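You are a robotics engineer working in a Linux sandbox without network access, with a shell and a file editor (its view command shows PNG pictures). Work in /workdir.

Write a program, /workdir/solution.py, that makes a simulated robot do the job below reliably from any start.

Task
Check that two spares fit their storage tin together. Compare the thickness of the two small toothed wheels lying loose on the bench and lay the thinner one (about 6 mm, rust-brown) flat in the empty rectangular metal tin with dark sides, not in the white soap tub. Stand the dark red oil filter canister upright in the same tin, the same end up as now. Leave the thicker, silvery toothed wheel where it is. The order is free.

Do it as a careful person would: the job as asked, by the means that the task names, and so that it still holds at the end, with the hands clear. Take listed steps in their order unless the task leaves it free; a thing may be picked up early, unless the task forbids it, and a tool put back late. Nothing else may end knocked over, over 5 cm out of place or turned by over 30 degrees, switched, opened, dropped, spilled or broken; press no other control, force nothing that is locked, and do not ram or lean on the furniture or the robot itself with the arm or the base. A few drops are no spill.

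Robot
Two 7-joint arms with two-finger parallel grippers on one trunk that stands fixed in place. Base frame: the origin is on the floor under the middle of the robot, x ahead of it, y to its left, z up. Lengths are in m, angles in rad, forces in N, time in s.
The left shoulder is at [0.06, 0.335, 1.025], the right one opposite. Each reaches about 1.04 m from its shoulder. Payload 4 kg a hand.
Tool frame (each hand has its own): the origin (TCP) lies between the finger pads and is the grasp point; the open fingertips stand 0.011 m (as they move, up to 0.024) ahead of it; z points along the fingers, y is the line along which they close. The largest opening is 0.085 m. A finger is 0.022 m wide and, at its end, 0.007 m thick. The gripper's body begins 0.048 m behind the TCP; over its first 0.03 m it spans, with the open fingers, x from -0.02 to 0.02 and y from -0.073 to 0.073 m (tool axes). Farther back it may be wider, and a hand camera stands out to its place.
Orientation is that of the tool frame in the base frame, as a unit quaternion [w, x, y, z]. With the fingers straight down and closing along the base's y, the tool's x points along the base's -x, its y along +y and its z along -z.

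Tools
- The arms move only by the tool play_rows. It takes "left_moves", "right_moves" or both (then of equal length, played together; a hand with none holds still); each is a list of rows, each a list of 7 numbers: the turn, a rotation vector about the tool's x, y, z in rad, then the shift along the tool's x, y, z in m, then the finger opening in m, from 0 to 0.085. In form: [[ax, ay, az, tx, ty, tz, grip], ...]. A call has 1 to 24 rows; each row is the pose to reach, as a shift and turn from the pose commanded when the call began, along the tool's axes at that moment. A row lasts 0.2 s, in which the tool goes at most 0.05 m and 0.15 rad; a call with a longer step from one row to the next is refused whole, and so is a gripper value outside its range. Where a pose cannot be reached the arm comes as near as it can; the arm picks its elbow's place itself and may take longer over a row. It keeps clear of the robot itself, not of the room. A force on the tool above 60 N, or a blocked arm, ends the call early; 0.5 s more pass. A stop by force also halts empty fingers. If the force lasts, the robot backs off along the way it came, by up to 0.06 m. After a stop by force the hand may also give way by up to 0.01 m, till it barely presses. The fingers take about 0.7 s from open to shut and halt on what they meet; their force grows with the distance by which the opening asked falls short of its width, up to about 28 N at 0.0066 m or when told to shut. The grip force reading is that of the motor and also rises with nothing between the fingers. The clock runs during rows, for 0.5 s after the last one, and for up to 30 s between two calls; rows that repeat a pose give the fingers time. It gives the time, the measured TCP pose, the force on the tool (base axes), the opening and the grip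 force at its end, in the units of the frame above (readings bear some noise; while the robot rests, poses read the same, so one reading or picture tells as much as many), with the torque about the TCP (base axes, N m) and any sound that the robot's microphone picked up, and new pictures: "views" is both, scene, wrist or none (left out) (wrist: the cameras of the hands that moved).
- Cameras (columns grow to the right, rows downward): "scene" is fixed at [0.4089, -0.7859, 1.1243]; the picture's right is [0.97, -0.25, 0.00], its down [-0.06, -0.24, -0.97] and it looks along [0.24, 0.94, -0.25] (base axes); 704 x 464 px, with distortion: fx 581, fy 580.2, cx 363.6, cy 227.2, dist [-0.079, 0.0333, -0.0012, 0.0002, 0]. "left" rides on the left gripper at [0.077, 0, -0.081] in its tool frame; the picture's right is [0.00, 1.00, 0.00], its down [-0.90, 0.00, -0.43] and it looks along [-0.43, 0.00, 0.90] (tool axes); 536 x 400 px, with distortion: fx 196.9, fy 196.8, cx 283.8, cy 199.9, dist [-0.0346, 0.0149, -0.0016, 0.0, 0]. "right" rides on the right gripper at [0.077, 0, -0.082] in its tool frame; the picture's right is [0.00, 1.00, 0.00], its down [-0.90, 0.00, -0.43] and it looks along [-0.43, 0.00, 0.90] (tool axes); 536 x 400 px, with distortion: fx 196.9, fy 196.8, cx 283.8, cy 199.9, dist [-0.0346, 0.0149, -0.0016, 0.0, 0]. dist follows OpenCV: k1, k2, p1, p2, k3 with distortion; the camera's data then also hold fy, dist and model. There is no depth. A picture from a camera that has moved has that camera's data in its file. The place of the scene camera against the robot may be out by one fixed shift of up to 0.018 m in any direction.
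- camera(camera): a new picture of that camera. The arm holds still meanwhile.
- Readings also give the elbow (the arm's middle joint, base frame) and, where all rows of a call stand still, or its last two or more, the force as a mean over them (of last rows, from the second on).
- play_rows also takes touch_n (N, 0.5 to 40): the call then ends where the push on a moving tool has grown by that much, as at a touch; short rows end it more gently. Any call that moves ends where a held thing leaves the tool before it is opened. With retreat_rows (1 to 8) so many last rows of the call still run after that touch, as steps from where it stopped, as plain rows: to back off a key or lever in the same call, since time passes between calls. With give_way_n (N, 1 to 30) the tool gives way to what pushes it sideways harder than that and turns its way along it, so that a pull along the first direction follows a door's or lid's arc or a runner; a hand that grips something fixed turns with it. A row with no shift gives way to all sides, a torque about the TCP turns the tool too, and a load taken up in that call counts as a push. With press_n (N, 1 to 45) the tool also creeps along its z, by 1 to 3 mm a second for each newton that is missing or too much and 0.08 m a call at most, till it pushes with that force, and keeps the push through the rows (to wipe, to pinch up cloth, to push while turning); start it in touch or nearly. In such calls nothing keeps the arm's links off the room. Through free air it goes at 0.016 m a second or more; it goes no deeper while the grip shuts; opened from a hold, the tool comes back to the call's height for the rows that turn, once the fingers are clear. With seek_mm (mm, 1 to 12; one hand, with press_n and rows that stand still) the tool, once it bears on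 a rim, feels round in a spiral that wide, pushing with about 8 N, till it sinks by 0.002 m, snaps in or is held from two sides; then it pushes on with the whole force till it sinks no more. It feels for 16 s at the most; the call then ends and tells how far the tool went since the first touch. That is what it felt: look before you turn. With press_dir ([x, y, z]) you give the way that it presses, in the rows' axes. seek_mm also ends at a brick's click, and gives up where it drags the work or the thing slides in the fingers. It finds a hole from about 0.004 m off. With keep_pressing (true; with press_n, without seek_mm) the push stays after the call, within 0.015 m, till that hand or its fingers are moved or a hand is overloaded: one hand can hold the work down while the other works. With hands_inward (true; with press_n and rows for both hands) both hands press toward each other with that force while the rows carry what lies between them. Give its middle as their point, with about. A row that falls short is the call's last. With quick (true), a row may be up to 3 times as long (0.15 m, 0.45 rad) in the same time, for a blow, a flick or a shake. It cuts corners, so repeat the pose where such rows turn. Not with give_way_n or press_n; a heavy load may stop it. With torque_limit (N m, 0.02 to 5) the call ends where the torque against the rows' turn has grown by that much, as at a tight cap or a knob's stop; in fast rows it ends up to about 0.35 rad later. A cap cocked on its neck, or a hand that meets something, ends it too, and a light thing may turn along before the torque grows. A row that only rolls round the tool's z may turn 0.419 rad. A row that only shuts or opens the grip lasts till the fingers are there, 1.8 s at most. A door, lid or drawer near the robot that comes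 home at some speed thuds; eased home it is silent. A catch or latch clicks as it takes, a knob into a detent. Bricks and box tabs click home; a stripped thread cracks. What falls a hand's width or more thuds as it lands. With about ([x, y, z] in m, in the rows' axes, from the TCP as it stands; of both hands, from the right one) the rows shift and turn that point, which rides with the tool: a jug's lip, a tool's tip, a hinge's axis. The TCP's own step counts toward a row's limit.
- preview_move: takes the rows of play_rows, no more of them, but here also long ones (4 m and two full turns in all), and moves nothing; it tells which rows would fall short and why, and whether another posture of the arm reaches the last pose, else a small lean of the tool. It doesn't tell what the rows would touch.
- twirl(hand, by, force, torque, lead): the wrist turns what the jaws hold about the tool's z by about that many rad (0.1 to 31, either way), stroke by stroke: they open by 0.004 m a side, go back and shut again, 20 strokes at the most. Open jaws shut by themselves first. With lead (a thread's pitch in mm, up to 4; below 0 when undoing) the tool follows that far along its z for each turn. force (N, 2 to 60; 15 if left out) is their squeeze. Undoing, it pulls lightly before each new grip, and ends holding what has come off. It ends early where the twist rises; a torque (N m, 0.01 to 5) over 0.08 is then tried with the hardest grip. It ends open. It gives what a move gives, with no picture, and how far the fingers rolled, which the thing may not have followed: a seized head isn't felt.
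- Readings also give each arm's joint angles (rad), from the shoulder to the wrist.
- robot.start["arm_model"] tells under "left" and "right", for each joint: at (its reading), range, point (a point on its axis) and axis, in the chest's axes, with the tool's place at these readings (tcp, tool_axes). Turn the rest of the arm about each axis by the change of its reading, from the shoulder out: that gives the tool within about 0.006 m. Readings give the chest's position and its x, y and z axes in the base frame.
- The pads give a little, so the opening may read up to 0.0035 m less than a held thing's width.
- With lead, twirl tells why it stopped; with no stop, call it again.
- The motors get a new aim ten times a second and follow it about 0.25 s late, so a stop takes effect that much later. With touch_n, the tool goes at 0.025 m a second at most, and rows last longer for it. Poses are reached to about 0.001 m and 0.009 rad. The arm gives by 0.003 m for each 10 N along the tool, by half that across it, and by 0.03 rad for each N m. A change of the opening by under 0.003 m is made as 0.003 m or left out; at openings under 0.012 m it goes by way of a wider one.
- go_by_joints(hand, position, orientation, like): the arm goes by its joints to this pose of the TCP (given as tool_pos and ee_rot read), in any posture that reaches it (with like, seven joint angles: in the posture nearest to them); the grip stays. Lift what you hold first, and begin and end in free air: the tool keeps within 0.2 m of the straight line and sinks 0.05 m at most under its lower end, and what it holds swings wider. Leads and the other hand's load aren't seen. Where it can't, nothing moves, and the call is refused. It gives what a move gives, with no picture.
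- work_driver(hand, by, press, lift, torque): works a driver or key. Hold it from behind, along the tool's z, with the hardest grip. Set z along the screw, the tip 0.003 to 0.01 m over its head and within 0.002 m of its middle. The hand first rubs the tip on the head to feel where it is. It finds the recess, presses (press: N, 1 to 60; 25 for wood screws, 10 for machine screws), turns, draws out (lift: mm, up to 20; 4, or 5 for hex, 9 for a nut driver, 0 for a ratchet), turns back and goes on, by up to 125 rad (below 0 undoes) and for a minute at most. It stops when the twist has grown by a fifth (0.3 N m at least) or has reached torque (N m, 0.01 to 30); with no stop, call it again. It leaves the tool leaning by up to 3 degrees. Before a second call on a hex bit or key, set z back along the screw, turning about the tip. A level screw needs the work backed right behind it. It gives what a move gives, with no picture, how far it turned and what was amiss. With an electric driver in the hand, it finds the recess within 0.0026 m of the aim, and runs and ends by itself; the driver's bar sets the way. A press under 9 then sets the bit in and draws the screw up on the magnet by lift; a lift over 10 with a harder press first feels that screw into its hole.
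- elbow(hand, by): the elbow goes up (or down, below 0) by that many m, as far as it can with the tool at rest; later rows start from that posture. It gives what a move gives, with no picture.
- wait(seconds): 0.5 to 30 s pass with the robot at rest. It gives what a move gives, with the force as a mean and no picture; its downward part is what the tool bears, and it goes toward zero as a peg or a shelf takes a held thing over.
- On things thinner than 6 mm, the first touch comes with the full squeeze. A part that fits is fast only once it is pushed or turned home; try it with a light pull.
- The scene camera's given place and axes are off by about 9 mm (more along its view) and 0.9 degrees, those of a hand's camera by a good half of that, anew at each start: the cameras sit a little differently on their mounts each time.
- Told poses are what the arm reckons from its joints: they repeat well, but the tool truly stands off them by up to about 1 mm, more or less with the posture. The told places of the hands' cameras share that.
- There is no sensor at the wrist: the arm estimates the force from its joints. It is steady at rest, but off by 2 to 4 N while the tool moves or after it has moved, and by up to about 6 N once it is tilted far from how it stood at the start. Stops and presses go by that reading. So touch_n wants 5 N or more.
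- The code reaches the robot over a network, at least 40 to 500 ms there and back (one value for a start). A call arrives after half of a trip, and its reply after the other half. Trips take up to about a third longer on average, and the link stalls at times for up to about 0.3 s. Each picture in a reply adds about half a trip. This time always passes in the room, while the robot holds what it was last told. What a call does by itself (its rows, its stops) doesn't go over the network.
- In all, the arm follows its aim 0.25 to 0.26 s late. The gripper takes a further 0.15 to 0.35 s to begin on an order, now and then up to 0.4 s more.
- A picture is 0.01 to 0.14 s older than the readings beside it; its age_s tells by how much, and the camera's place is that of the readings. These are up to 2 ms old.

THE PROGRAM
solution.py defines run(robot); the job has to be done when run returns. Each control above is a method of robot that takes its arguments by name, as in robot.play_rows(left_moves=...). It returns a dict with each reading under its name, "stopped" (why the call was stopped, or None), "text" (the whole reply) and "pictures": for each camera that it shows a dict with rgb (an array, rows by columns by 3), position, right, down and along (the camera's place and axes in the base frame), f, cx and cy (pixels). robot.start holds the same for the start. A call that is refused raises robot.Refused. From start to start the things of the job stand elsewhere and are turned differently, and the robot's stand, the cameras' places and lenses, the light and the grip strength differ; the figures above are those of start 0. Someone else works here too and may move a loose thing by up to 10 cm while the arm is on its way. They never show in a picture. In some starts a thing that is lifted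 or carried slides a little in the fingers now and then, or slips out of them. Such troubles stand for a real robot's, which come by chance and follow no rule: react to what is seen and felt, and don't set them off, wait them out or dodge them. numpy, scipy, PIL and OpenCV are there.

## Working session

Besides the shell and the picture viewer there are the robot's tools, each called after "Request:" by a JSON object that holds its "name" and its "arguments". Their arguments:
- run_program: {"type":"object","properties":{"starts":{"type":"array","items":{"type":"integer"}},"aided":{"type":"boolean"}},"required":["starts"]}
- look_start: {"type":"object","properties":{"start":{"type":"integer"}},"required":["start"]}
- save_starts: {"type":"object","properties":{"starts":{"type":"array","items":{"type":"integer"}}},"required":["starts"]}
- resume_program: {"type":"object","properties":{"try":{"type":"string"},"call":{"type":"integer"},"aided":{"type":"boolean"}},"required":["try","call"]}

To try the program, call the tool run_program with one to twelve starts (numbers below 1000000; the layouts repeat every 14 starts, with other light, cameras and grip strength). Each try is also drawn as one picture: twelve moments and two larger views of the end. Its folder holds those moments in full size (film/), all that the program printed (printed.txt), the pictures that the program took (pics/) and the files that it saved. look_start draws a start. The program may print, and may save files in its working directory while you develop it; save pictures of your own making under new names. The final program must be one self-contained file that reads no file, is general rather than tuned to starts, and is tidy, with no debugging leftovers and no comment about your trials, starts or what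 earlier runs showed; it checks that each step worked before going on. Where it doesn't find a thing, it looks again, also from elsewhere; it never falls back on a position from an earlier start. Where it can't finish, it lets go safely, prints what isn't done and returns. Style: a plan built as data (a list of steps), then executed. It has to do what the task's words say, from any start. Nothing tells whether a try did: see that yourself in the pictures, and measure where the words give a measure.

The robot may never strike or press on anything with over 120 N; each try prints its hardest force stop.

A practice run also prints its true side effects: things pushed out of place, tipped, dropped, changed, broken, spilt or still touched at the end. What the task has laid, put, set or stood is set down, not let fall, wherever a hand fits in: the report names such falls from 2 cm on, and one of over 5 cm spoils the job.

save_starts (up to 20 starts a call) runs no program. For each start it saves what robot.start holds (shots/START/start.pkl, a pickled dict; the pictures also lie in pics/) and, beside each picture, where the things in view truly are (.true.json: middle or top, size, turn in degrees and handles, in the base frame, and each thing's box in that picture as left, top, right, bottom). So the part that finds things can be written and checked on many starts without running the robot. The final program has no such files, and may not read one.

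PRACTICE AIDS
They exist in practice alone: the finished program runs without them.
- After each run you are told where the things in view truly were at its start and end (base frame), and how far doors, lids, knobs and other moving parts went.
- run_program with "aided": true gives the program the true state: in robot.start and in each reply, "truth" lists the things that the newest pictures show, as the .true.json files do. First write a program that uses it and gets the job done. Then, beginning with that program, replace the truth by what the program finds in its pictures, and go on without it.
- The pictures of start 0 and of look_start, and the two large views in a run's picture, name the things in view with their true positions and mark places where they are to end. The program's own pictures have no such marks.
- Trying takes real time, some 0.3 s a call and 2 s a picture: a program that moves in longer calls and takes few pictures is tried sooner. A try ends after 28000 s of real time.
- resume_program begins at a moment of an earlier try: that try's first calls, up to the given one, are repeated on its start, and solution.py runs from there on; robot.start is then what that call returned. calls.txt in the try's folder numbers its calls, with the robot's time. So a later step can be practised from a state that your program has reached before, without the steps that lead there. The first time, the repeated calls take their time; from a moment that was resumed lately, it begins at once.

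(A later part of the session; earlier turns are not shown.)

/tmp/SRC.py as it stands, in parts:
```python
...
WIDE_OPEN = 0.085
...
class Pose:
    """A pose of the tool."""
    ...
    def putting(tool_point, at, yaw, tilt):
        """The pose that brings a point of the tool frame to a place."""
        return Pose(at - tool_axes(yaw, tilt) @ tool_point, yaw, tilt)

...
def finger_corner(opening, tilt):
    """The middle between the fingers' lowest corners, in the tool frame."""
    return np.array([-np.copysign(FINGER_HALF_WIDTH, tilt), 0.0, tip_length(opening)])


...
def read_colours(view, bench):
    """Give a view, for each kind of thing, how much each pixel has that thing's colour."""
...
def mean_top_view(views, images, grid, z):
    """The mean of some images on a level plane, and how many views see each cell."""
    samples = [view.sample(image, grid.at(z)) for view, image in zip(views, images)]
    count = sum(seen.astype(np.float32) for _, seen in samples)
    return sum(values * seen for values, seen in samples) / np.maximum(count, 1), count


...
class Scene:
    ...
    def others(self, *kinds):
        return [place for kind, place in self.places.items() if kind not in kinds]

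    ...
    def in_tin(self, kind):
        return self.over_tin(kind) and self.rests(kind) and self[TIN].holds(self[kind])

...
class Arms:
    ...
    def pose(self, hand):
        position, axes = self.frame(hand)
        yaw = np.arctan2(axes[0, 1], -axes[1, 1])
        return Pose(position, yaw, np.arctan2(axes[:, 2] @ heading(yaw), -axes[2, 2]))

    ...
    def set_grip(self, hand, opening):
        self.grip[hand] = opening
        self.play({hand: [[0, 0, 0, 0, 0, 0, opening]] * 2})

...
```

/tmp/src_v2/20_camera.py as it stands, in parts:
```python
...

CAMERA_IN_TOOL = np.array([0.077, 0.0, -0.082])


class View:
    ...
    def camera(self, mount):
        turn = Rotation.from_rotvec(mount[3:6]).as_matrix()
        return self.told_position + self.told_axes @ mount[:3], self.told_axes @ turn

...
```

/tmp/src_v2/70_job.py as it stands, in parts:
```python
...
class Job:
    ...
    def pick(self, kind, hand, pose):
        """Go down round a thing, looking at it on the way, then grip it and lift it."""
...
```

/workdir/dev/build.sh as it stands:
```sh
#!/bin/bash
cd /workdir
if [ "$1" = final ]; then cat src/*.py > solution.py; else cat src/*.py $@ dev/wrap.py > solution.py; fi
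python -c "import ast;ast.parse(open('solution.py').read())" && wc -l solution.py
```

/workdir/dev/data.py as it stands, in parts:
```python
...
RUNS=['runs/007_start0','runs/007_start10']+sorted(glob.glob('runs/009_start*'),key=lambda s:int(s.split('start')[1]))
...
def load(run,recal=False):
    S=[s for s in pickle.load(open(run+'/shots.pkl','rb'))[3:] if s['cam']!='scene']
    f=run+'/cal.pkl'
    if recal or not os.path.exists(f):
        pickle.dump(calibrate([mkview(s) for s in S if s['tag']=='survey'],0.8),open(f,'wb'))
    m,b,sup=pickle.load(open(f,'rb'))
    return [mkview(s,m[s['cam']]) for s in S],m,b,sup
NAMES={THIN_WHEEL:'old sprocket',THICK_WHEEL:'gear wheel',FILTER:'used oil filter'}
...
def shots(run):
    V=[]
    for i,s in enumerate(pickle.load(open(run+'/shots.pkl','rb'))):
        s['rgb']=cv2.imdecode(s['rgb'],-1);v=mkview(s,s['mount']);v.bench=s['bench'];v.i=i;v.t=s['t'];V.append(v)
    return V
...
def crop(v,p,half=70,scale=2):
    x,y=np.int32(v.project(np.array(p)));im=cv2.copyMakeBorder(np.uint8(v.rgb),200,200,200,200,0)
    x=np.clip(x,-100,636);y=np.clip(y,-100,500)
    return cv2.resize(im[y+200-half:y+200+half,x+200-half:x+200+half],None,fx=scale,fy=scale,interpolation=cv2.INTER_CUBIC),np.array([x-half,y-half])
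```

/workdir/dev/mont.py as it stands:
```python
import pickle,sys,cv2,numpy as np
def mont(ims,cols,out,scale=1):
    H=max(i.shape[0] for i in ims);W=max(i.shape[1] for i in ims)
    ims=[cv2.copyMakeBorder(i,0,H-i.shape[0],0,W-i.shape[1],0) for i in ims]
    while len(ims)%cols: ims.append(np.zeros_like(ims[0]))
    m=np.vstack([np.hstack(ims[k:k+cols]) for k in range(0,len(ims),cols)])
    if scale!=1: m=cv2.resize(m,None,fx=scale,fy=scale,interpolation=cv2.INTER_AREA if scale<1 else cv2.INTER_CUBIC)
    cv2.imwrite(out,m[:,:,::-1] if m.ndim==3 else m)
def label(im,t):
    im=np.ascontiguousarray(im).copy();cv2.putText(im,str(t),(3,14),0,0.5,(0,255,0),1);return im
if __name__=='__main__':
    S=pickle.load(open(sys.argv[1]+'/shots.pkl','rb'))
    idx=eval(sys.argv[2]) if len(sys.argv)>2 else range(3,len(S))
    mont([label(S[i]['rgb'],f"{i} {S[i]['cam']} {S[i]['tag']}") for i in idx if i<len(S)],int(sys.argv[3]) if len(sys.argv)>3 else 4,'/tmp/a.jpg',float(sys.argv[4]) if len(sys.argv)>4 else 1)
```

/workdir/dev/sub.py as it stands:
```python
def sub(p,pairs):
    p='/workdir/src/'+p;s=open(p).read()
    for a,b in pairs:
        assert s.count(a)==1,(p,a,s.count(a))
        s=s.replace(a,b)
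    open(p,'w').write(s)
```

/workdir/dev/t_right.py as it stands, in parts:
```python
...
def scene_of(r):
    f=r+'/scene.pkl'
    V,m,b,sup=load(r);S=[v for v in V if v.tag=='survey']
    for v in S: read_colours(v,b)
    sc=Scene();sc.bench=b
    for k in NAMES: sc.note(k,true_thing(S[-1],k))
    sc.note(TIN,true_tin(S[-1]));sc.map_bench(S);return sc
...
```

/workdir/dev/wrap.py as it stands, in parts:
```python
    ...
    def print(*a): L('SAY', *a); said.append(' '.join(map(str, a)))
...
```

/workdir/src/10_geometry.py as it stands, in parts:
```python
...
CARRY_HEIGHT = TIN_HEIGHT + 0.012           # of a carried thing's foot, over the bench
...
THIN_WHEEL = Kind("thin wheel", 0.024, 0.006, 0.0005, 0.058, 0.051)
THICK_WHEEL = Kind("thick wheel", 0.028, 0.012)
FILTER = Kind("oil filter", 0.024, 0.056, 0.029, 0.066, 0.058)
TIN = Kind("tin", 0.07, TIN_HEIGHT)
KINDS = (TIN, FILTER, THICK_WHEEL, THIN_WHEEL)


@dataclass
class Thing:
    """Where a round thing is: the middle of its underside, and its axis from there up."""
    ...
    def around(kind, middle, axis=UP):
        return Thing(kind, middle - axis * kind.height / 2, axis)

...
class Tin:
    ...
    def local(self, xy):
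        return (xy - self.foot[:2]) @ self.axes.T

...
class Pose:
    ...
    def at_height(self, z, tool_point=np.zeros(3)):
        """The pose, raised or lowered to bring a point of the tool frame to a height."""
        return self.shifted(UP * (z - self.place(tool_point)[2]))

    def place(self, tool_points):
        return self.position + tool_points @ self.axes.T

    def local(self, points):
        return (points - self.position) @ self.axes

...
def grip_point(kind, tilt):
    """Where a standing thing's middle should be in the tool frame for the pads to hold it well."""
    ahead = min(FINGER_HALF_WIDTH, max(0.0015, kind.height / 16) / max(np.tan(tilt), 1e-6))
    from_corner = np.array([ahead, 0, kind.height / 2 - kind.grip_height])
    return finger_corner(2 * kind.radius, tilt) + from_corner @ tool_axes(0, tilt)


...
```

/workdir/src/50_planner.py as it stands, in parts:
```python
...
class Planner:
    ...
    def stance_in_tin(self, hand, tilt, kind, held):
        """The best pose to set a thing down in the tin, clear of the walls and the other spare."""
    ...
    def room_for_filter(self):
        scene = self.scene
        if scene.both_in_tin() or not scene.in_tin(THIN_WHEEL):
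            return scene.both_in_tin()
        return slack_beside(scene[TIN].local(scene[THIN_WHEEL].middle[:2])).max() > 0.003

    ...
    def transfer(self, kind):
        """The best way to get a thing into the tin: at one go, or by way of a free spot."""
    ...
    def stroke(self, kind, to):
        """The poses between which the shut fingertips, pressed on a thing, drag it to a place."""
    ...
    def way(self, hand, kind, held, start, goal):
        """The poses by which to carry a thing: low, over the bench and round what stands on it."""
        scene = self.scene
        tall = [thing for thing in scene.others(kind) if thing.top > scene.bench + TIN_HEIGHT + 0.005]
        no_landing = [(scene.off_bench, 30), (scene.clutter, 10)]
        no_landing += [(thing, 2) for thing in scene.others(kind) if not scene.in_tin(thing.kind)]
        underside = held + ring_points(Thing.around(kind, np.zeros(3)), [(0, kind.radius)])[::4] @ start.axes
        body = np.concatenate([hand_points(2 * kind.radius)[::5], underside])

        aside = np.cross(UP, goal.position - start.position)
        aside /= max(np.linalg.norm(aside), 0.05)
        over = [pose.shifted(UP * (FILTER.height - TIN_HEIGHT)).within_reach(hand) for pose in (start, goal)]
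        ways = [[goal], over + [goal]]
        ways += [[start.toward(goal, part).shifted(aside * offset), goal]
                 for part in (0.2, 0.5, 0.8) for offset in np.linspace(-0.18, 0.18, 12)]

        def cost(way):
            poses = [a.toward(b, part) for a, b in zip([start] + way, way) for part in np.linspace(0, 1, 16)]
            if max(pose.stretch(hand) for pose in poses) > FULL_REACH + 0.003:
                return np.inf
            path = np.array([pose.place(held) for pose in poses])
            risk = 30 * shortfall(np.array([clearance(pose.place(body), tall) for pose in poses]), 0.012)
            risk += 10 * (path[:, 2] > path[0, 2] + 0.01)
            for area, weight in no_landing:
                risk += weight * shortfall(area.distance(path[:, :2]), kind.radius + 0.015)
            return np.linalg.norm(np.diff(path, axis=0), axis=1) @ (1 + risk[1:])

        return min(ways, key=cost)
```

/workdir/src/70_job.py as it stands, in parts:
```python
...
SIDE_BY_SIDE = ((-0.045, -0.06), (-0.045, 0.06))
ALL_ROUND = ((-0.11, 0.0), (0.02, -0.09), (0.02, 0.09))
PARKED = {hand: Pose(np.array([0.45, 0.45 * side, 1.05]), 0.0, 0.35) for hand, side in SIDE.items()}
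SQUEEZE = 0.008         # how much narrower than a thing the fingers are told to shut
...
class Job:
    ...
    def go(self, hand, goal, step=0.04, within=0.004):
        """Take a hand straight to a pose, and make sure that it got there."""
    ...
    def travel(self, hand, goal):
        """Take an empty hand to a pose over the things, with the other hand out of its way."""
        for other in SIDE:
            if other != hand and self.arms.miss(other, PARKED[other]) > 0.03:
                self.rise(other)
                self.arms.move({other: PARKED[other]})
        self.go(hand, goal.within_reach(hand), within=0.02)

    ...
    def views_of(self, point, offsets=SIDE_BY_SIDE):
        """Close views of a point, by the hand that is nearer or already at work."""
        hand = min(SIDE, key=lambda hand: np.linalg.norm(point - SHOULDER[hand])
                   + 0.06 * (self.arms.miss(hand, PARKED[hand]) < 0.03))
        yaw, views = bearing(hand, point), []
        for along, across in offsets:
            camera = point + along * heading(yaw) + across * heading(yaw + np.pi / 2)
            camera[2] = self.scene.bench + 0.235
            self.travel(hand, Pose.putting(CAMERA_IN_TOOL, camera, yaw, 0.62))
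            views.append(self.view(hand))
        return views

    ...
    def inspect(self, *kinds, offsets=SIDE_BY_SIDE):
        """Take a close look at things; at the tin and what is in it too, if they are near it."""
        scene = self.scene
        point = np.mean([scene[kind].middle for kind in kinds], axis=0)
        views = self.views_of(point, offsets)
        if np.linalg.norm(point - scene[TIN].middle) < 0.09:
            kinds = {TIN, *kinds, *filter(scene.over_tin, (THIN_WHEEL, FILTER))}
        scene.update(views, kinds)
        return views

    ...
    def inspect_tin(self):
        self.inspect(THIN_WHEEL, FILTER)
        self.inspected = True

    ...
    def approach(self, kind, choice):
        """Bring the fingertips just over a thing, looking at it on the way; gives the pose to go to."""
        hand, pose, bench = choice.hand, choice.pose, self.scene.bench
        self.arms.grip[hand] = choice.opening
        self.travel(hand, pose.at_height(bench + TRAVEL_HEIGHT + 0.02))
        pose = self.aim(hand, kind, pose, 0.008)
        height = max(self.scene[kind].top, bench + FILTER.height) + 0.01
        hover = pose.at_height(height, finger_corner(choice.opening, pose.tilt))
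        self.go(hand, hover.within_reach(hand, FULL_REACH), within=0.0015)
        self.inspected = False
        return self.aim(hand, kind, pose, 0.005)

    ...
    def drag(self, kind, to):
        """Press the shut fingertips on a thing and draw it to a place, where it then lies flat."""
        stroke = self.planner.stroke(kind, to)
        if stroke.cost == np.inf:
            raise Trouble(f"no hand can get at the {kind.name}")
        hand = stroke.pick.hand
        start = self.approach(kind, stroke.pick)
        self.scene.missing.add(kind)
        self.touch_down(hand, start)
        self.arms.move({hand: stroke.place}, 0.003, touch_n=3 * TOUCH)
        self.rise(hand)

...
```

```bash
cd /workdir/dev && python - <<'EOF'
from sub import sub
sub('50_planner.py',[
('''        no_landing += [(thing, 2) for thing in scene.others(kind) if not scene.in_tin(thing.kind)]
''','''        no_landing += [(thing, 2) for thing in scene.others(kind, *filter(scene.in_tin, SPARES))]
''')])
sub('10_geometry.py',[('''KINDS = (TIN, FILTER, THICK_WHEEL, THIN_WHEEL)
''','''KINDS = (TIN, FILTER, THICK_WHEEL, THIN_WHEEL)
SPARES = (THIN_WHEEL, FILTER)
''')])
sub('70_job.py',[('filter(scene.over_tin, (THIN_WHEEL, FILTER))','filter(scene.over_tin, SPARES)'),('self.inspect(THIN_WHEEL, FILTER)','self.inspect(*SPARES)')])
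EOF
cd .. && cat > dev/t_plan.py <<'EOF'
from t_right import *
def do(r):
    sc=scene_of(r);P=Planner(sc);out=[r[9:]];paths=[]
    for k in SPARES:
        t0=time.time();T=P.transfer(k);p=T.pick.pose;h=T.pick.hand;held=grip_point(k,p.tilt)
        q=T.place or P.stance_in_tin(h,p.tilt,k,held).pose
        up=lambda p:p.at_height(sc.bench+CARRY_HEIGHT+k.height/2,held)
        way=P.way(h,k,held,up(p),up(q));paths.append([w.place(held) for w in [p]+way])
        out+=[h,round(T.cost,2),bool(T.place),np.round(np.degrees([p.tilt,p.yaw,q.yaw])),np.round(sc[TIN].local(q.place(held)[:2])*1000),len(way),round(time.time()-t0,1),'|']
        sc.places[k]=Thing.around(k,q.place(held))
    V,m,b,sup=load(r);S=[v for v in V if v.tag=='survey']
    im=np.dstack([mean_top_view(S,[v.rgb[...,c].copy() for v in S],sc.grid,b)[0] for c in range(3)])
    im[sc.clutter.gaps<0]=im[sc.clutter.gaps<0]*0.5+[120,0,0];im[sc.off_bench.gaps<0]=im[sc.off_bench.gaps<0]*0.5+[0,0,120];im=np.ascontiguousarray(np.uint8(im))
    px=lambda x: np.int32((np.array(x)[...,:2]-sc.grid.origin)/0.002)[...,::-1]
    for path in paths: cv2.polylines(im,[px(path).copy()],False,(0,255,0))
    return out,label(im[::-1,::-1][:250],r[9:])
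if __name__=='__main__':
    R=Pool(2).map(do,RUNS[:12])
    for o,_ in R: print(*o)
    mont([i for _,i in R],3,'/tmp/a.jpg',0.8)
EOF
OMP_NUM_THREADS=1 python dev/t_plan.py && dev/build.sh dev/exp6.py
```

```text
start0 right 0.62 False [ 0.  7. 30.] [21.  0.] 2 0.8 | right 0.86 False [24. 34. 15.] [-29. -12.] 1 0.7 |
start10 right 3.3 False [42.  3. 10.] [-19.   4.] 2 0.8 | left 1.37 False [ 30.  -1. -20.] [ 30. -12.] 2 0.7 |
start2 right 2.14 False [39. 15. 51.] [-18.  -4.] 2 0.8 | left 1.87 False [ 30.  -3. -27.] [30. 12.] 2 0.6 |
start3 left 2.18 False [ 39. -38. -46.] [-18.   4.] 2 0.8 | left 1.49 False [ 15. -18.  -7.] [ 30. -12.] 2 0.7 |
start4 right 1.78 False [42.  4. 13.] [ 15. -12.] 2 0.8 | left 1.16 False [ 21.  -7. -20.] [-30.  12.] 2 0.7 |
start5 right 1.03 False [12. -3. 32.] [-15. -12.] 2 0.8 | right 1.12 False [18. 39. 20.] [30. 12.] 2 0.6 |
start6 right 1.55 False [36.  2. 35.] [ 15. -12.] 2 0.8 | left 1.18 False [ 21.  -7. -19.] [-30.  12.] 2 0.7 |
start7 right 1.56 False [18.  8. 38.] [-20.  -1.] 1 0.8 | left 1.55 False [ 36.  -9. -28.] [ 30. -12.] 1 0.7 |
start8 right 1.51 False [33. -0. -5.] [-15. -12.] 2 0.8 | left 1.29 False [ 27. -22. -23.] [30. 12.] 1 0.7 |
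start9 right 1.3 False [27. -1. 13.] [ 15. -12.] 2 0.8 | left 1.23 False [ 24. -16. -23.] [-30.  12.] 2 0.7 |
start12 left 0.6 False [  0. -29.  -7.] [-21.  -0.] 2 0.8 | left 0.6 False [  3.  -4. -10.] [29. 12.] 1 0.7 |
start13 right 0.9 False [ 0. -1. 33.] [-21.   0.] 2 0.9 | left 0.62 False [  6. -10. -27.] [ 29. -12.] 2 0.7 |
1711 solution.py
```

View /tmp/a.jpg

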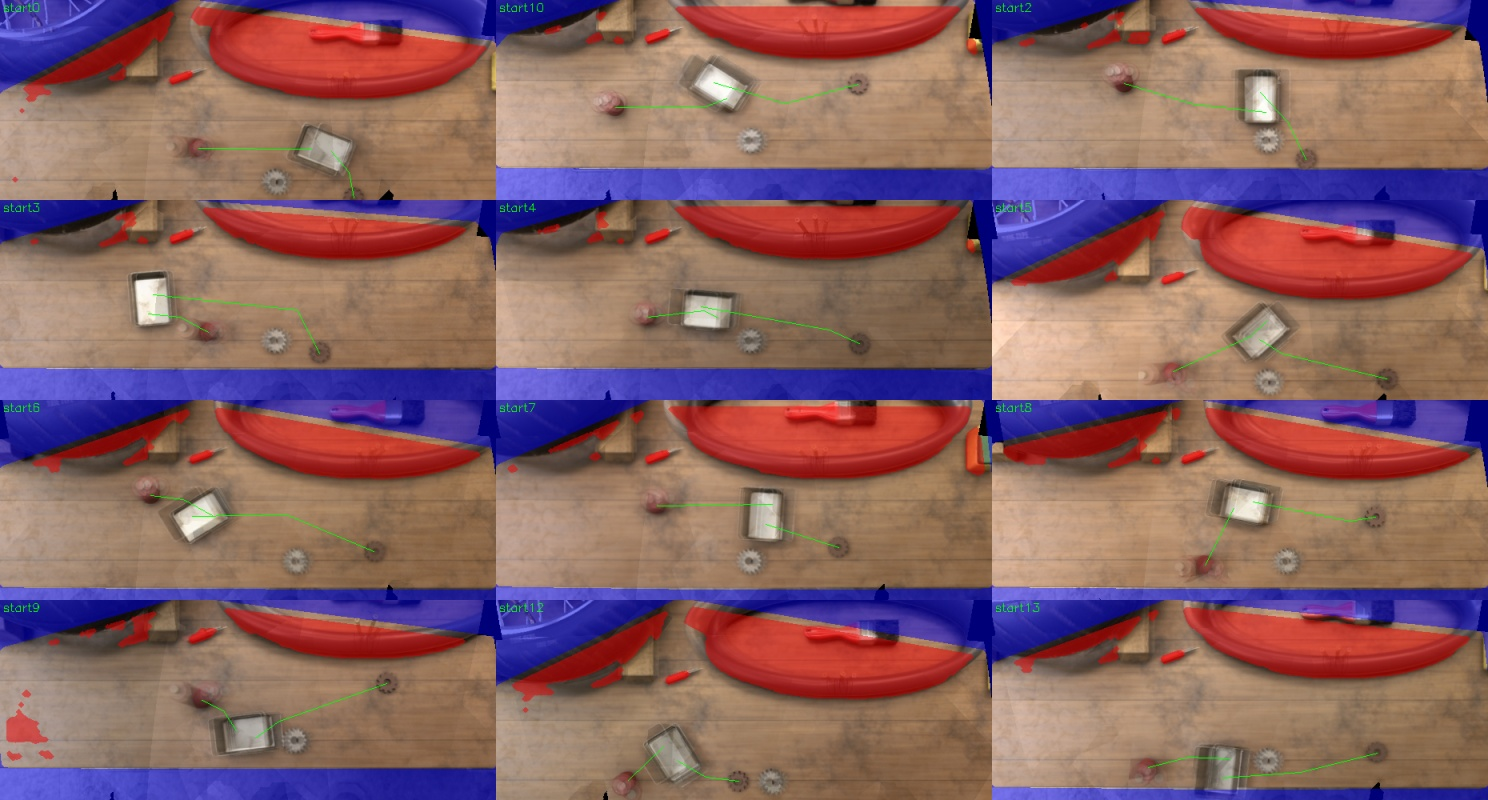

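```bash
cd /workdir && sed -i 's/middle\[:2\])).max() > 0.003/middle[:2])).max() > 0.002/' src/50_planner.py && grep -n "max() > 0.002" src/50_planner.py && dev/build.sh dev/exp6.py
```

```text
117:        return slack_beside(scene[TIN].local(scene[THIN_WHEEL].middle[:2])).max() > 0.002
1711 solution.py
```

Request:
{"name": "run_program", "arguments": {"starts": [32,33,34,35], "aided": true}}

```text
start 32: the program ran to its end; ended at 226 s after 141 calls; force stops 0; side effects: none; picture: runs/014_start32/film.png
truly, at the start (base frame, m): old sprocket middle [0.742, -0.289, 0.803], turned 31.0 degrees; bolt tray top [0.822, 0.093, 0.804], turned 85.0 degrees; used oil filter middle [0.809, 0.241, 0.828], turned 94.0 degrees
truly, at the end (base frame, m): old sprocket middle [0.83, 0.128, 0.819], turned 50.0 degrees; bolt tray top [0.822, 0.093, 0.804], turned 85.0 degrees; used oil filter middle [0.809, 0.241, 0.828], turned 94.0 degrees
truly, parts that move: fourteenth length of the rear tyre bead turns from 0 (shut) to 85 (open) degrees: -0 at the start, -0 to -0 on the way, -0 at the end; left bench drawer slides from 0 (shut) to 330 (open) mm: 0 at the start, 0 to 0 on the way, 0 at the end; right bench drawer slides from 0 (shut) to 330 (open) mm: 0 at the start, 0 to 0 on the way, 0 at the end; fifteenth length of the rear tyre bead turns from 0 (shut) to 85 (open) degrees: -0 at the start, -0 to -0 on the way, -0 at the end
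t=226 views=67  6/12 mm. DROP. [thi [36. -5.] z19 t30] drag W moved. drag W moved. drag W moved. drag W moved. drag W moved. drag W moved. drag W moved. drag W moved. Not done: have the thin wheel lying level; lay the thin wheel flat in the tin; leave room beside the wheel; stand the filter upright in the tin; see both in the tin together.

start 33: the program ran to its end; ended at 207 s after 155 calls; force stops 0; side effects: none; picture: runs/014_start33/film.png
truly, at the start (base frame, m): old sprocket middle [0.655, -0.367, 0.803], turned -119.0 degrees; bolt tray top [0.771, -0.052, 0.804], turned -49.0 degrees; used oil filter middle [0.673, 0.167, 0.828], turned -9.0 degrees; gear wheel middle [0.65, -0.07, 0.806], turned -90.0 degrees; tin of bolts middle [0.771, -0.052, 0.814], turned -49.0 degrees; new inner tube valve middle [0.874, -0.24, 0.836], turned -90.0 degrees
truly, at the end (base frame, m): old sprocket middle [0.783, -0.089, 0.819], turned -98.0 degrees; bolt tray top [0.771, -0.052, 0.804], turned -49.0 degrees; used oil filter middle [0.673, 0.167, 0.828], turned -9.0 degrees
truly, parts that move: fourteenth length of the rear tyre bead turns from 0 (shut) to 85 (open) degrees: -0 at the start, -0 to -0 on the way, -0 at the end; thirteenth length of the rear tyre bead turns from 0 (shut) to 85 (open) degrees: -0 at the start, -0 to -0 on the way, -0 at the end; left bench drawer slides from 0 (shut) to 330 (open) mm: 0 at the start, 0 to 0 on the way, 0 at the end; twelfth length of the rear tyre bead turns from 0 (shut) to 85 (open) degrees: -0 at the start, -0 to -0 on the way, -0 at the end; fifteenth length of the rear tyre bead turns from 0 (shut) to 85 (open) degrees: -0 at the start, -0 to -0 on the way, -0 at the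 end; right bench drawer slides from 0 (shut) to 330 (open) mm: 0 at the start, 0 to 0 on the way, 0 at the end
t=207 views=72  6/11 mm. DROP. [thi [-35.  15.] z19 t31] drag W moved. drag W moved. drag W moved. drag W moved. drag W moved. drag W moved. drag W moved. drag W moved. Not done: have the thin wheel lying level; lay the thin wheel flat in the tin; leave room beside the wheel; stand the filter upright in the tin; see both in the tin together.

start 34: the program ran to its end; ended at 207 s after 142 calls; force stops 0; side effects: none; picture: runs/014_start34/film.png
truly, at the start (base frame, m): old sprocket middle [0.723, -0.316, 0.803], turned 171.0 degrees; bolt tray top [0.808, 0.12, 0.804], turned 122.0 degrees; used oil filter middle [0.863, 0.242, 0.828], turned -137.0 degrees
truly, at the end (base frame, m): old sprocket middle [0.863, 0.061, 0.817], turned -158.0 degrees; bolt tray top [0.807, 0.121, 0.804], turned 122.0 degrees; used oil filter middle [0.863, 0.242, 0.828], turned -137.0 degrees
truly, parts that move: thirteenth length of the rear tyre bead turns from 0 (shut) to 85 (open) degrees: -0 at the start, -0 to -0 on the way, -0 at the end; fourteenth length of the rear tyre bead turns from 0 (shut) to 85 (open) degrees: -0 at the start, -0 to -0 on the way, -0 at the end; left bench drawer slides from 0 (shut) to 330 (open) mm: 0 at the start, 0 to 0 on the way, 0 at the end; twelfth length of the rear tyre bead turns from 0 (shut) to 85 (open) degrees: -0 at the start, -0 to -0 on the way, -0 at the end; fifteenth length of the rear tyre bead turns from 0 (shut) to 85 (open) degrees: -0 at the start, -0 to -0 on the way, -0 at the end; eleventh length of the rear tyre bead turns from 0 (shut) to 85 (open) degrees: -0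 at the start, -0 to -0 on the way, -0 at the end; sixteenth length of the rear tyre bead turns from 0 (shut) to 85 (open) degrees: -0 at the start, -0 to -0 on the way, -0 at the end; right bench drawer slides from 0 (shut) to 330 (open) mm: 0 at the start, 0 to 0 on the way, 0 at the end
t=207 views=67  7/12 mm. DROP. [thi [-80. -15.] z17 t37] drag W moved. drag W moved. drag W moved. drag W moved. drag W moved. drag W moved. drag W moved. drag W moved. Not done: have the thin wheel lying level; lay the thin wheel flat in the tin; leave room beside the wheel; stand the filter upright in the tin; see both in the tin together.

start 35: the program ran to its end; ended at 261 s after 155 calls; force stops 0; side effects: none; picture: runs/014_start35/film.png
truly, at the start (base frame, m): old sprocket middle [0.733, -0.237, 0.803], turned 122.0 degrees; bolt tray top [0.812, -0.056, 0.804], turned -4.0 degrees; used oil filter middle [0.838, 0.216, 0.828], turned 11.0 degrees; gear wheel middle [0.7, -0.02, 0.806], turned -90.0 degrees
truly, at the end (base frame, m): old sprocket middle [0.793, -0.037, 0.819], turned 138.0 degrees; bolt tray top [0.812, -0.056, 0.804], turned -4.0 degrees; used oil filter middle [0.838, 0.216, 0.828], turned 11.0 degrees
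truly, parts that move: fourteenth length of the rear tyre bead turns from 0 (shut) to 85 (open) degrees: -0 at the start, -0 to -0 on the way, -0 at the end; thirteenth length of the rear tyre bead turns from 0 (shut) to 85 (open) degrees: -0 at the start, -0 to -0 on the way, -0 at the end; left bench drawer slides from 0 (shut) to 330 (open) mm: 0 at the start, 0 to 0 on the way, 0 at the end; fifteenth length of the rear tyre bead turns from 0 (shut) to 85 (open) degrees: -0 at the start, -0 to -0 on the way, -0 at the end; twelfth length of the rear tyre bead turns from 0 (shut) to 85 (open) degrees: -0 at the start, -0 to -0 on the way, -0 at the end; sixteenth length of the rear tyre bead turns from 0 (shut) to 85 (open) degrees: -0 at the start, -0 to -0 on the way, -0 at the end; new inner tube valve pin slides from 0 (shut) to 2 (open) mm: -0 at the start, -0 to -0 on the way, -0 at the end
t=260 views=72  6/12 mm. W moved. DROP. [thi [ 19. -17.] z19 t30] drag W moved. drag W moved. drag W moved. drag W moved. drag W moved. drag W moved. drag W moved. drag W moved. Not done: have the thin wheel lying level; lay the thin wheel flat in the tin; leave room beside the wheel; stand the filter upright in the tin; see both in the tin together.
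```

```bash
cd /workdir && grep -n -A32 "SAY : drag" runs/014_start32/log.txt | head -48 | cut -c1-170
```

```text
72: 102.3 SAY : drag
73- 105.2 ten_wheel/make_room/drag/approach/travel left 5 [0.8265 0.1292 0.9498] [-14.6  23.9] w 0.0 F [-0.8, -0.1, -0.8] str 0.700 
74- 105.2 VIEW 22 latten_wheel/make_room/drag/approach/aim
75- 105.2    MISSING thin wheel ([0.83, 0.128, 0.819], 30)
76- 105.2 SAY Trying to have the thin wheel lying level: the thin wheel is not where it was.
77- 107.8 find/inspect/travel left 5 [0.7533 0.0879 0.9248] [-15.5  35.5] w 0.0851 F [1.0, -1.4, 0.6] str 0.577 
78- 107.8 VIEW 23 find/inspect
79- 109.8 find/inspect/travel left 5 [0.7843 0.2041 0.924 ] [-15.   35.6] w 0.0851 F [0.8, -1.2, 0.4] str 0.577 
80- 109.8 VIEW 24 find/inspect
81- 109.8    SEEN tin [0.8222 0.093  0.8147] match 0.53 yaw 85.3 err [ 0.2 -0.   0.7] 0
82- 109.8    SEEN thin wheel [0.8303 0.1285 0.82  ] match 0.75 lean 33 err [0.3 0.5 1. ] 30
83- 113.5 flatten_wheel/inspect/travel left 5 [0.7094 0.1609 0.9232] [-15.   35.6] w 0.0851 F [-0.4, 0.0, 1.0] str 0.515 
84- 113.5 VIEW 25 flatten_wheel/inspect
85- 115.8 flatten_wheel/inspect/travel left 6 [0.8126 0.04   0.9238] [-14.9  35.4] w 0.0851 F [1.3, -1.8, -1.8] str 0.648 
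86- 115.8 VIEW 26 flatten_wheel/inspect
87- 118.2 flatten_wheel/inspect/travel left 7 [0.858  0.2148 0.9236] [-14.9  35.4] w 0.0851 F [-0.9, -1.0, -1.0] str 0.647 
88- 118.2 VIEW 27 flatten_wheel/inspect
89- 118.2    SEEN tin [0.8224 0.0929 0.8147] match 0.63 yaw 85.5 err [ 0.4 -0.1  0.7] 0
90- 118.2    SEEN thin wheel [0.8253 0.1305 0.8314] match 0.77 lean 39 err [-4.7  2.5 12.4] 30
91: 118.2 SAY : drag
92- 121.1 ten_wheel/make_room/drag/approach/travel left 5 [0.8256 0.13   0.9501] [-14.9  24.1] w 0.0 F [-1.1, 0.1, -0.7] str 0.698 
93- 121.1 VIEW 28 latten_wheel/make_room/drag/approach/aim
94- 121.1    SEEN thin wheel [0.8312 0.1284 0.8072] match 0.76 lean 0 err [  1.2   0.4 -11.8] 30
95- 121.1 SAY Trying to have the thin wheel lying level: the thin wheel is not where it was.
96- 123.5 find/inspect/travel left 5 [0.7569 0.0858 0.9239] [-14.9  35.4] w 0.0851 F [-0.9, -0.2, -1.5] str 0.581 
97- 123.5 VIEW 29 find/inspect
98- 125.7 find/inspect/travel left 6 [0.7899 0.2024 0.9235] [-14.9  36. ] w 0.0851 F [0.8, 0.4, 0.1] str 0.580 
99- 125.7 VIEW 30 find/inspect
100- 125.7    SEEN tin [0.8221 0.0929 0.8147] match 0.54 yaw 85.3 err [ 0.1 -0.1  0.7] 0
101- 125.7    SEEN thin wheel [0.8303 0.1284 0.8193] match 0.74 lean 32 err [0.3 0.4 0.3] 30
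102- 129.4 flatten_wheel/inspect/travel left 5 [0.7086 0.1613 0.9242] [-15.4  35.1] w 0.0851 F [2.2, -1.5, -1.4] str 0.516 
103- 129.4 VIEW 31 flatten_wheel/inspect
104- 131.6 flatten_wheel/inspect/travel left 6 [0.8127 0.0396 0.9238] [-14.8  35.6] w 0.0851 F [-2.0, -1.4, -2.5] str 0.648 
105- 131.6 VIEW 32 flatten_wheel/inspect
106- 134.0 flatten_wheel/inspect/travel left 7 [0.8586 0.2143 0.9231] [-14.8  35.6] w 0.0851 F [-1.4, -0.6, -0.3] str 0.646 
107- 134.0 VIEW 33 flatten_wheel/inspect
108- 134.0    SEEN tin [0.8224 0.0929 0.8147] match 0.63 yaw 85.5 err [ 0.4 -0.1  0.7] 0
109- 134.0    SEEN thin wheel [0.8265 0.1305 0.8294] match 0.76 lean 37 err [-3.5  2.5 10.4] 30
110: 134.0 SAY : drag
111- 137.5 ten_wheel/make_room/drag/approach/travel left 5 [0.8261 0.1303 0.9504] [-15.1  24. ] w 0.0 F [-1.2, -0.4, -2.2] str 0.699 
112- 137.5 VIEW 34 latten_wheel/make_room/drag/approach/aim
113- 137.5    SEEN thin wheel [0.8309 0.1284 0.8072] match 0.77 lean 0 err [  0.9   0.4 -11.8] 30
114- 137.5 SAY Trying to have the thin wheel lying level: the thin wheel is not where it was.
115- 140.1 find/inspect/travel left 5 [0.7574 0.0864 0.9236] [-15.3  35.4] w 0.0851 F [-0.9, -1.4, 1.7] str 0.582 
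116- 140.1 VIEW 35 find/inspect
117- 142.1 find/inspect/travel left 5 [0.7881 0.2025 0.9235] [-14.8  35.7] w 0.0851 F [-1.3, -2.1, -0.5] str 0.580 
118- 142.1 VIEW 36 find/inspect
119- 142.1    SEEN tin [0.8222 0.093  0.8147] match 0.54 yaw 85.5 err [ 0.2 -0.   0.7] 0
```

```bash
cd /workdir && cat > dev/t_see.py <<'EOF'
from data import *
run=sys.argv[1];V=shots(run);k={'W':THIN_WHEEL,'F':FILTER}[sys.argv[2]];ims=[]
for i in eval(sys.argv[3]):
    v=V[i];read_colours(v,v.bench);c=np.array(v.truth[NAMES[k]]['centre'])
    keep=v.rgb.copy();v.rgb=v.rgb*(0.6+0.4*v.open_to_view[...,None]);im,o=crop(v,c,60,2);ims.append(label(im,i))
    v.rgb=np.dstack([v.shade[k]*255]*3);ims.append(crop(v,c,60,2)[0])
mont(ims,6,'/tmp/a.jpg')
EOF
python dev/t_see.py runs/014_start32 W "[19,20,21,22,23,24,25,26,27]"
```

```text
(no output)
```

View /tmp/a.jpg

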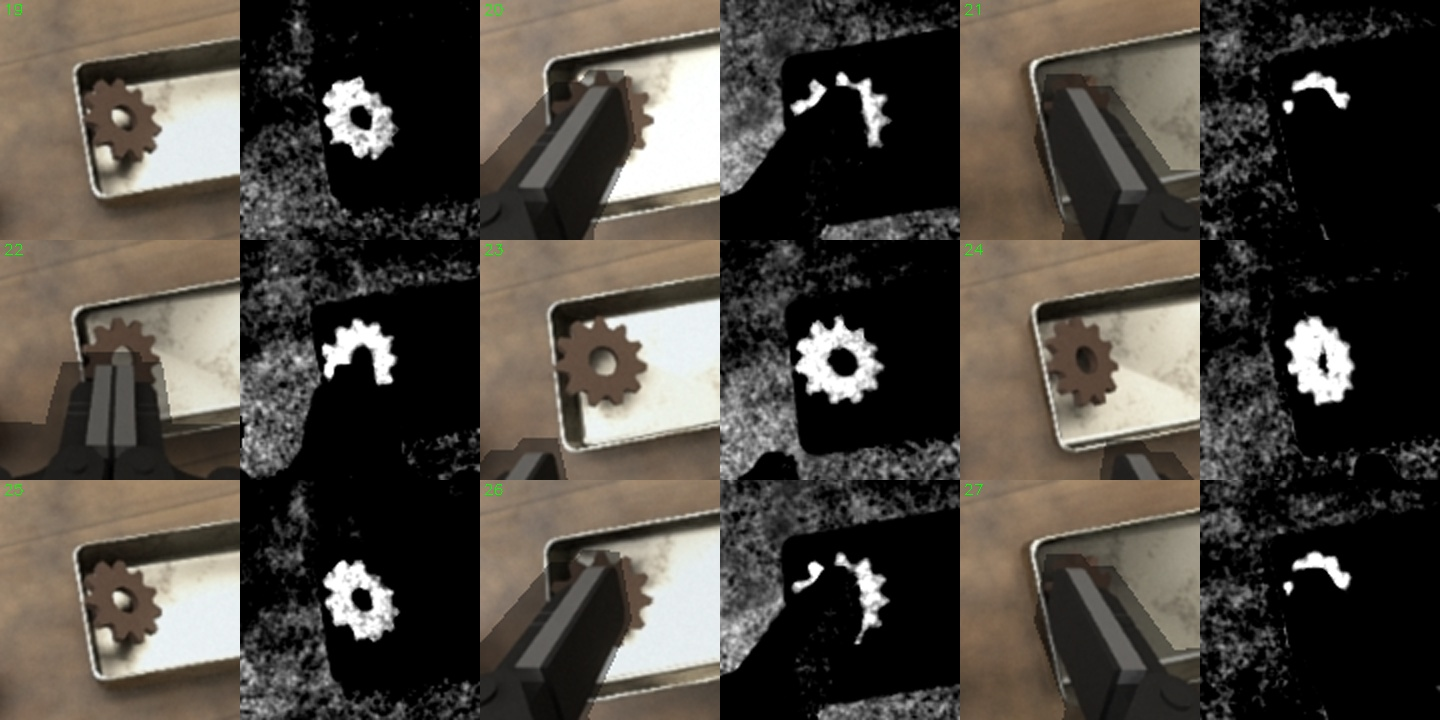

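```bash
cd /workdir/dev && python - <<'EOF'
from sub import sub
sub('70_job.py',[
('''            camera[2] = self.scene.bench + 0.235
            self.travel(hand, Pose.putting(CAMERA_IN_TOOL, camera, yaw, 0.62))
''','''            camera[2] = self.scene.bench + LOOK_HEIGHT
            tilt = CAMERA_PITCH - np.arctan(along / LOOK_HEIGHT)
            self.travel(hand, Pose.putting(CAMERA_IN_TOOL, camera, yaw, tilt))
'''),
('''ALL_ROUND = ((-0.11, 0.0), (0.02, -0.09), (0.02, 0.09))
''','''ALL_ROUND = ((-0.11, 0.0), (0.01, -0.09), (0.01, 0.09))
LOOK_HEIGHT = 0.235
'''),
('finger_corner(choice.opening, pose.tilt))\n        self.go(hand, hover','finger_corner(0.0, pose.tilt))\n        self.go(hand, hover'),
('''        start = self.approach(kind, stroke.pick)
''','''        start = self.approach(kind, replace(stroke.pick, opening=WIDE_OPEN))
        self.arms.set_grip(hand, 0.0)
'''),
])
sub('20_camera.py',[('''CAMERA_IN_TOOL = np.array([0.077, 0.0, -0.082])
''','''CAMERA_IN_TOOL = np.array([0.077, 0.0, -0.082])
CAMERA_PITCH = 0.44     # from the tool's z toward the fingers
''')])
EOF
cd .. && dev/build.sh dev/exp6.py
```

```text
1715 solution.py
```

Request:
{"name": "run_program", "arguments": {"starts": [32,33,34,35], "aided": true}}

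```text
start 32: the program ran to its end; ended at 264 s after 134 calls; force stops 0; side effects: none; picture: runs/015_start32/film.png
truly, at the start (base frame, m): old sprocket middle [0.742, -0.289, 0.803], turned 31.0 degrees; bolt tray top [0.822, 0.093, 0.804], turned 85.0 degrees; used oil filter middle [0.809, 0.241, 0.828], turned 94.0 degrees
truly, at the end (base frame, m): old sprocket middle [0.826, 0.115, 0.807], turned 55.0 degrees; bolt tray top [0.822, 0.095, 0.804], turned 86.0 degrees; used oil filter middle [0.808, 0.067, 0.832], turned -34.0 degrees
truly, parts that move: fourteenth length of the rear tyre bead turns from 0 (shut) to 85 (open) degrees: -0 at the start, -0 to -0 on the way, -0 at the end; left bench drawer slides from 0 (shut) to 330 (open) mm: 0 at the start, 0 to 0 on the way, 0 at the end; right bench drawer slides from 0 (shut) to 330 (open) mm: 0 at the start, 0 to 0 on the way, 0 at the end; fifteenth length of the rear tyre bead turns from 0 (shut) to 85 (open) degrees: -0 at the start, -0 to -0 on the way, -0 at the end
t=264 views=51  6/12 mm. DROP. [thi [35. -7.] z19 t31] drag DROP. [oil [ -7. 104.] z24 t90] stand DONE

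start 33: the program ran to its end; ended at 231 s after 134 calls; force stops 0; side effects: none; picture: runs/015_start33/film.png
truly, at the start (base frame, m): old sprocket middle [0.655, -0.367, 0.803], turned -119.0 degrees; bolt tray top [0.771, -0.052, 0.804], turned -49.0 degrees; used oil filter middle [0.673, 0.167, 0.828], turned -9.0 degrees; gear wheel middle [0.65, -0.07, 0.806], turned -90.0 degrees; tin of bolts middle [0.771, -0.052, 0.814], turned -49.0 degrees; new inner tube valve middle [0.874, -0.24, 0.836], turned -90.0 degrees
truly, at the end (base frame, m): old sprocket middle [0.781, -0.081, 0.807], turned -91.0 degrees; bolt tray top [0.771, -0.053, 0.804], turned -49.0 degrees; used oil filter middle [0.761, -0.029, 0.832], turned -27.0 degrees
truly, parts that move: fourteenth length of the rear tyre bead turns from 0 (shut) to 85 (open) degrees: -0 at the start, -0 to -0 on the way, -0 at the end; thirteenth length of the rear tyre bead turns from 0 (shut) to 85 (open) degrees: -0 at the start, -0 to -0 on the way, -0 at the end; left bench drawer slides from 0 (shut) to 330 (open) mm: 0 at the start, 0 to 0 on the way, 0 at the end; twelfth length of the rear tyre bead turns from 0 (shut) to 85 (open) degrees: -0 at the start, -0 to -0 on the way, -0 at the end; fifteenth length of the rear tyre bead turns from 0 (shut) to 85 (open) degrees: -0 at the start, -0 to -0 on the way, -0 at the end; right bench drawer slides from 0 (shut) to 330 (open) mm: 0 at the start, 0 to 0 on the way, 0 at the end
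t=231 views=51  5/11 mm. DROP. [thi [-38.  15.] z19 t32] drag DROP. [oil [ 59. -17.] z56 t0] stand DONE

start 34: the program ran to its end; ended at 403 s after 212 calls; force stops 0; side effects: tray bit tipped; picture: runs/015_start34/film.png
truly, at the start (base frame, m): old sprocket middle [0.723, -0.316, 0.803], turned 171.0 degrees; bolt tray top [0.808, 0.12, 0.804], turned 122.0 degrees; used oil filter middle [0.863, 0.242, 0.828], turned -137.0 degrees
truly, at the end (base frame, m): old sprocket middle [0.858, 0.069, 0.82], turned -152.0 degrees; bolt tray top [0.807, 0.121, 0.804], turned 122.0 degrees; used oil filter middle [0.863, 0.242, 0.828], turned -137.0 degrees
truly, parts that move: thirteenth length of the rear tyre bead turns from 0 (shut) to 85 (open) degrees: -0 at the start, -0 to -0 on the way, -0 at the end; fourteenth length of the rear tyre bead turns from 0 (shut) to 85 (open) degrees: -0 at the start, -0 to -0 on the way, -0 at the end; left bench drawer slides from 0 (shut) to 330 (open) mm: 0 at the start, 0 to 0 on the way, 0 at the end; twelfth length of the rear tyre bead turns from 0 (shut) to 85 (open) degrees: -0 at the start, -0 to -0 on the way, -0 at the end; fifteenth length of the rear tyre bead turns from 0 (shut) to 85 (open) degrees: -0 at the start, -0 to -0 on the way, -0 at the end; eleventh length of the rear tyre bead turns from 0 (shut) to 85 (open) degrees: -0 at the start, -0 to -0 on the way, -0 at the end; sixteenth length of the rear tyre bead turns from 0 (shut) to 85 (open) degrees: -0 at the start, -0 to -0 on the way, -0 at the end; right bench drawer slides from 0 (shut) to 330 (open) mm: 0 at the start, 0 to 0 on the way, 0 at the end
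t=403 views=101  7/12 mm. W moved. DROP. [thi [-71. -15.] z20 t50] drag W moved. drag W moved. drag W moved. drag W moved. drag W moved. drag W moved. drag W moved. drag W moved. Not done: have the thin wheel lying level; lay the thin wheel flat in the tin; leave room beside the wheel; stand the filter upright in the tin; see both in the tin together.

start 35: the program ran to its end; ended at 738 s after 376 calls; force stops 0; side effects: junk filter tipped; picture: runs/015_start35/film.png
truly, at the start (base frame, m): old sprocket middle [0.733, -0.237, 0.803], turned 122.0 degrees; bolt tray top [0.812, -0.056, 0.804], turned -4.0 degrees; used oil filter middle [0.838, 0.216, 0.828], turned 11.0 degrees; gear wheel middle [0.7, -0.02, 0.806], turned -90.0 degrees
truly, at the end (base frame, m): old sprocket middle [0.791, -0.038, 0.807], turned 128.0 degrees; bolt tray top [0.815, -0.055, 0.804], turned -3.0 degrees; used oil filter middle [0.84, -0.049, 0.827], turned -4.0 degrees
truly, parts that move: fourteenth length of the rear tyre bead turns from 0 (shut) to 85 (open) degrees: -0 at the start, -0 to -0 on the way, -0 at the end; thirteenth length of the rear tyre bead turns from 0 (shut) to 85 (open) degrees: -0 at the start, -0 to -0 on the way, -0 at the end; left bench drawer slides from 0 (shut) to 330 (open) mm: 0 at the start, 0 to 0 on the way, 0 at the end; fifteenth length of the rear tyre bead turns from 0 (shut) to 85 (open) degrees: -0 at the start, -0 to -0 on the way, -0 at the end; twelfth length of the rear tyre bead turns from 0 (shut) to 85 (open) degrees: -0 at the start, -0 to -0 on the way, -0 at the end; sixteenth length of the rear tyre bead turns from 0 (shut) to 85 (open) degrees: -0 at the start, -0 to -0 on the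 way, -0 at the end; right bench drawer slides from 0 (shut) to 330 (open) mm: 0 at the start, 0 to 0 on the way, 0 at the end; first length of the rear tyre bead turns from 0 (shut) to 85 (open) degrees: -0 at the start, -0 to -0 on the way, -0 at the end
t=737 views=143  6/12 mm. W moved. DROP. [thi [ 20. -14.] z7 t0] DROP. [oil [-32.  -6.] z27 t90] stand drag stand drag stand drag stand drag stand drag stand drag stand drag stand drag stand drag stand drag stand drag stand drag stand drag stand drag stand drag stand drag Not done: have the filter standing; stand the filter upright in the tin; see both in the tin together.
```

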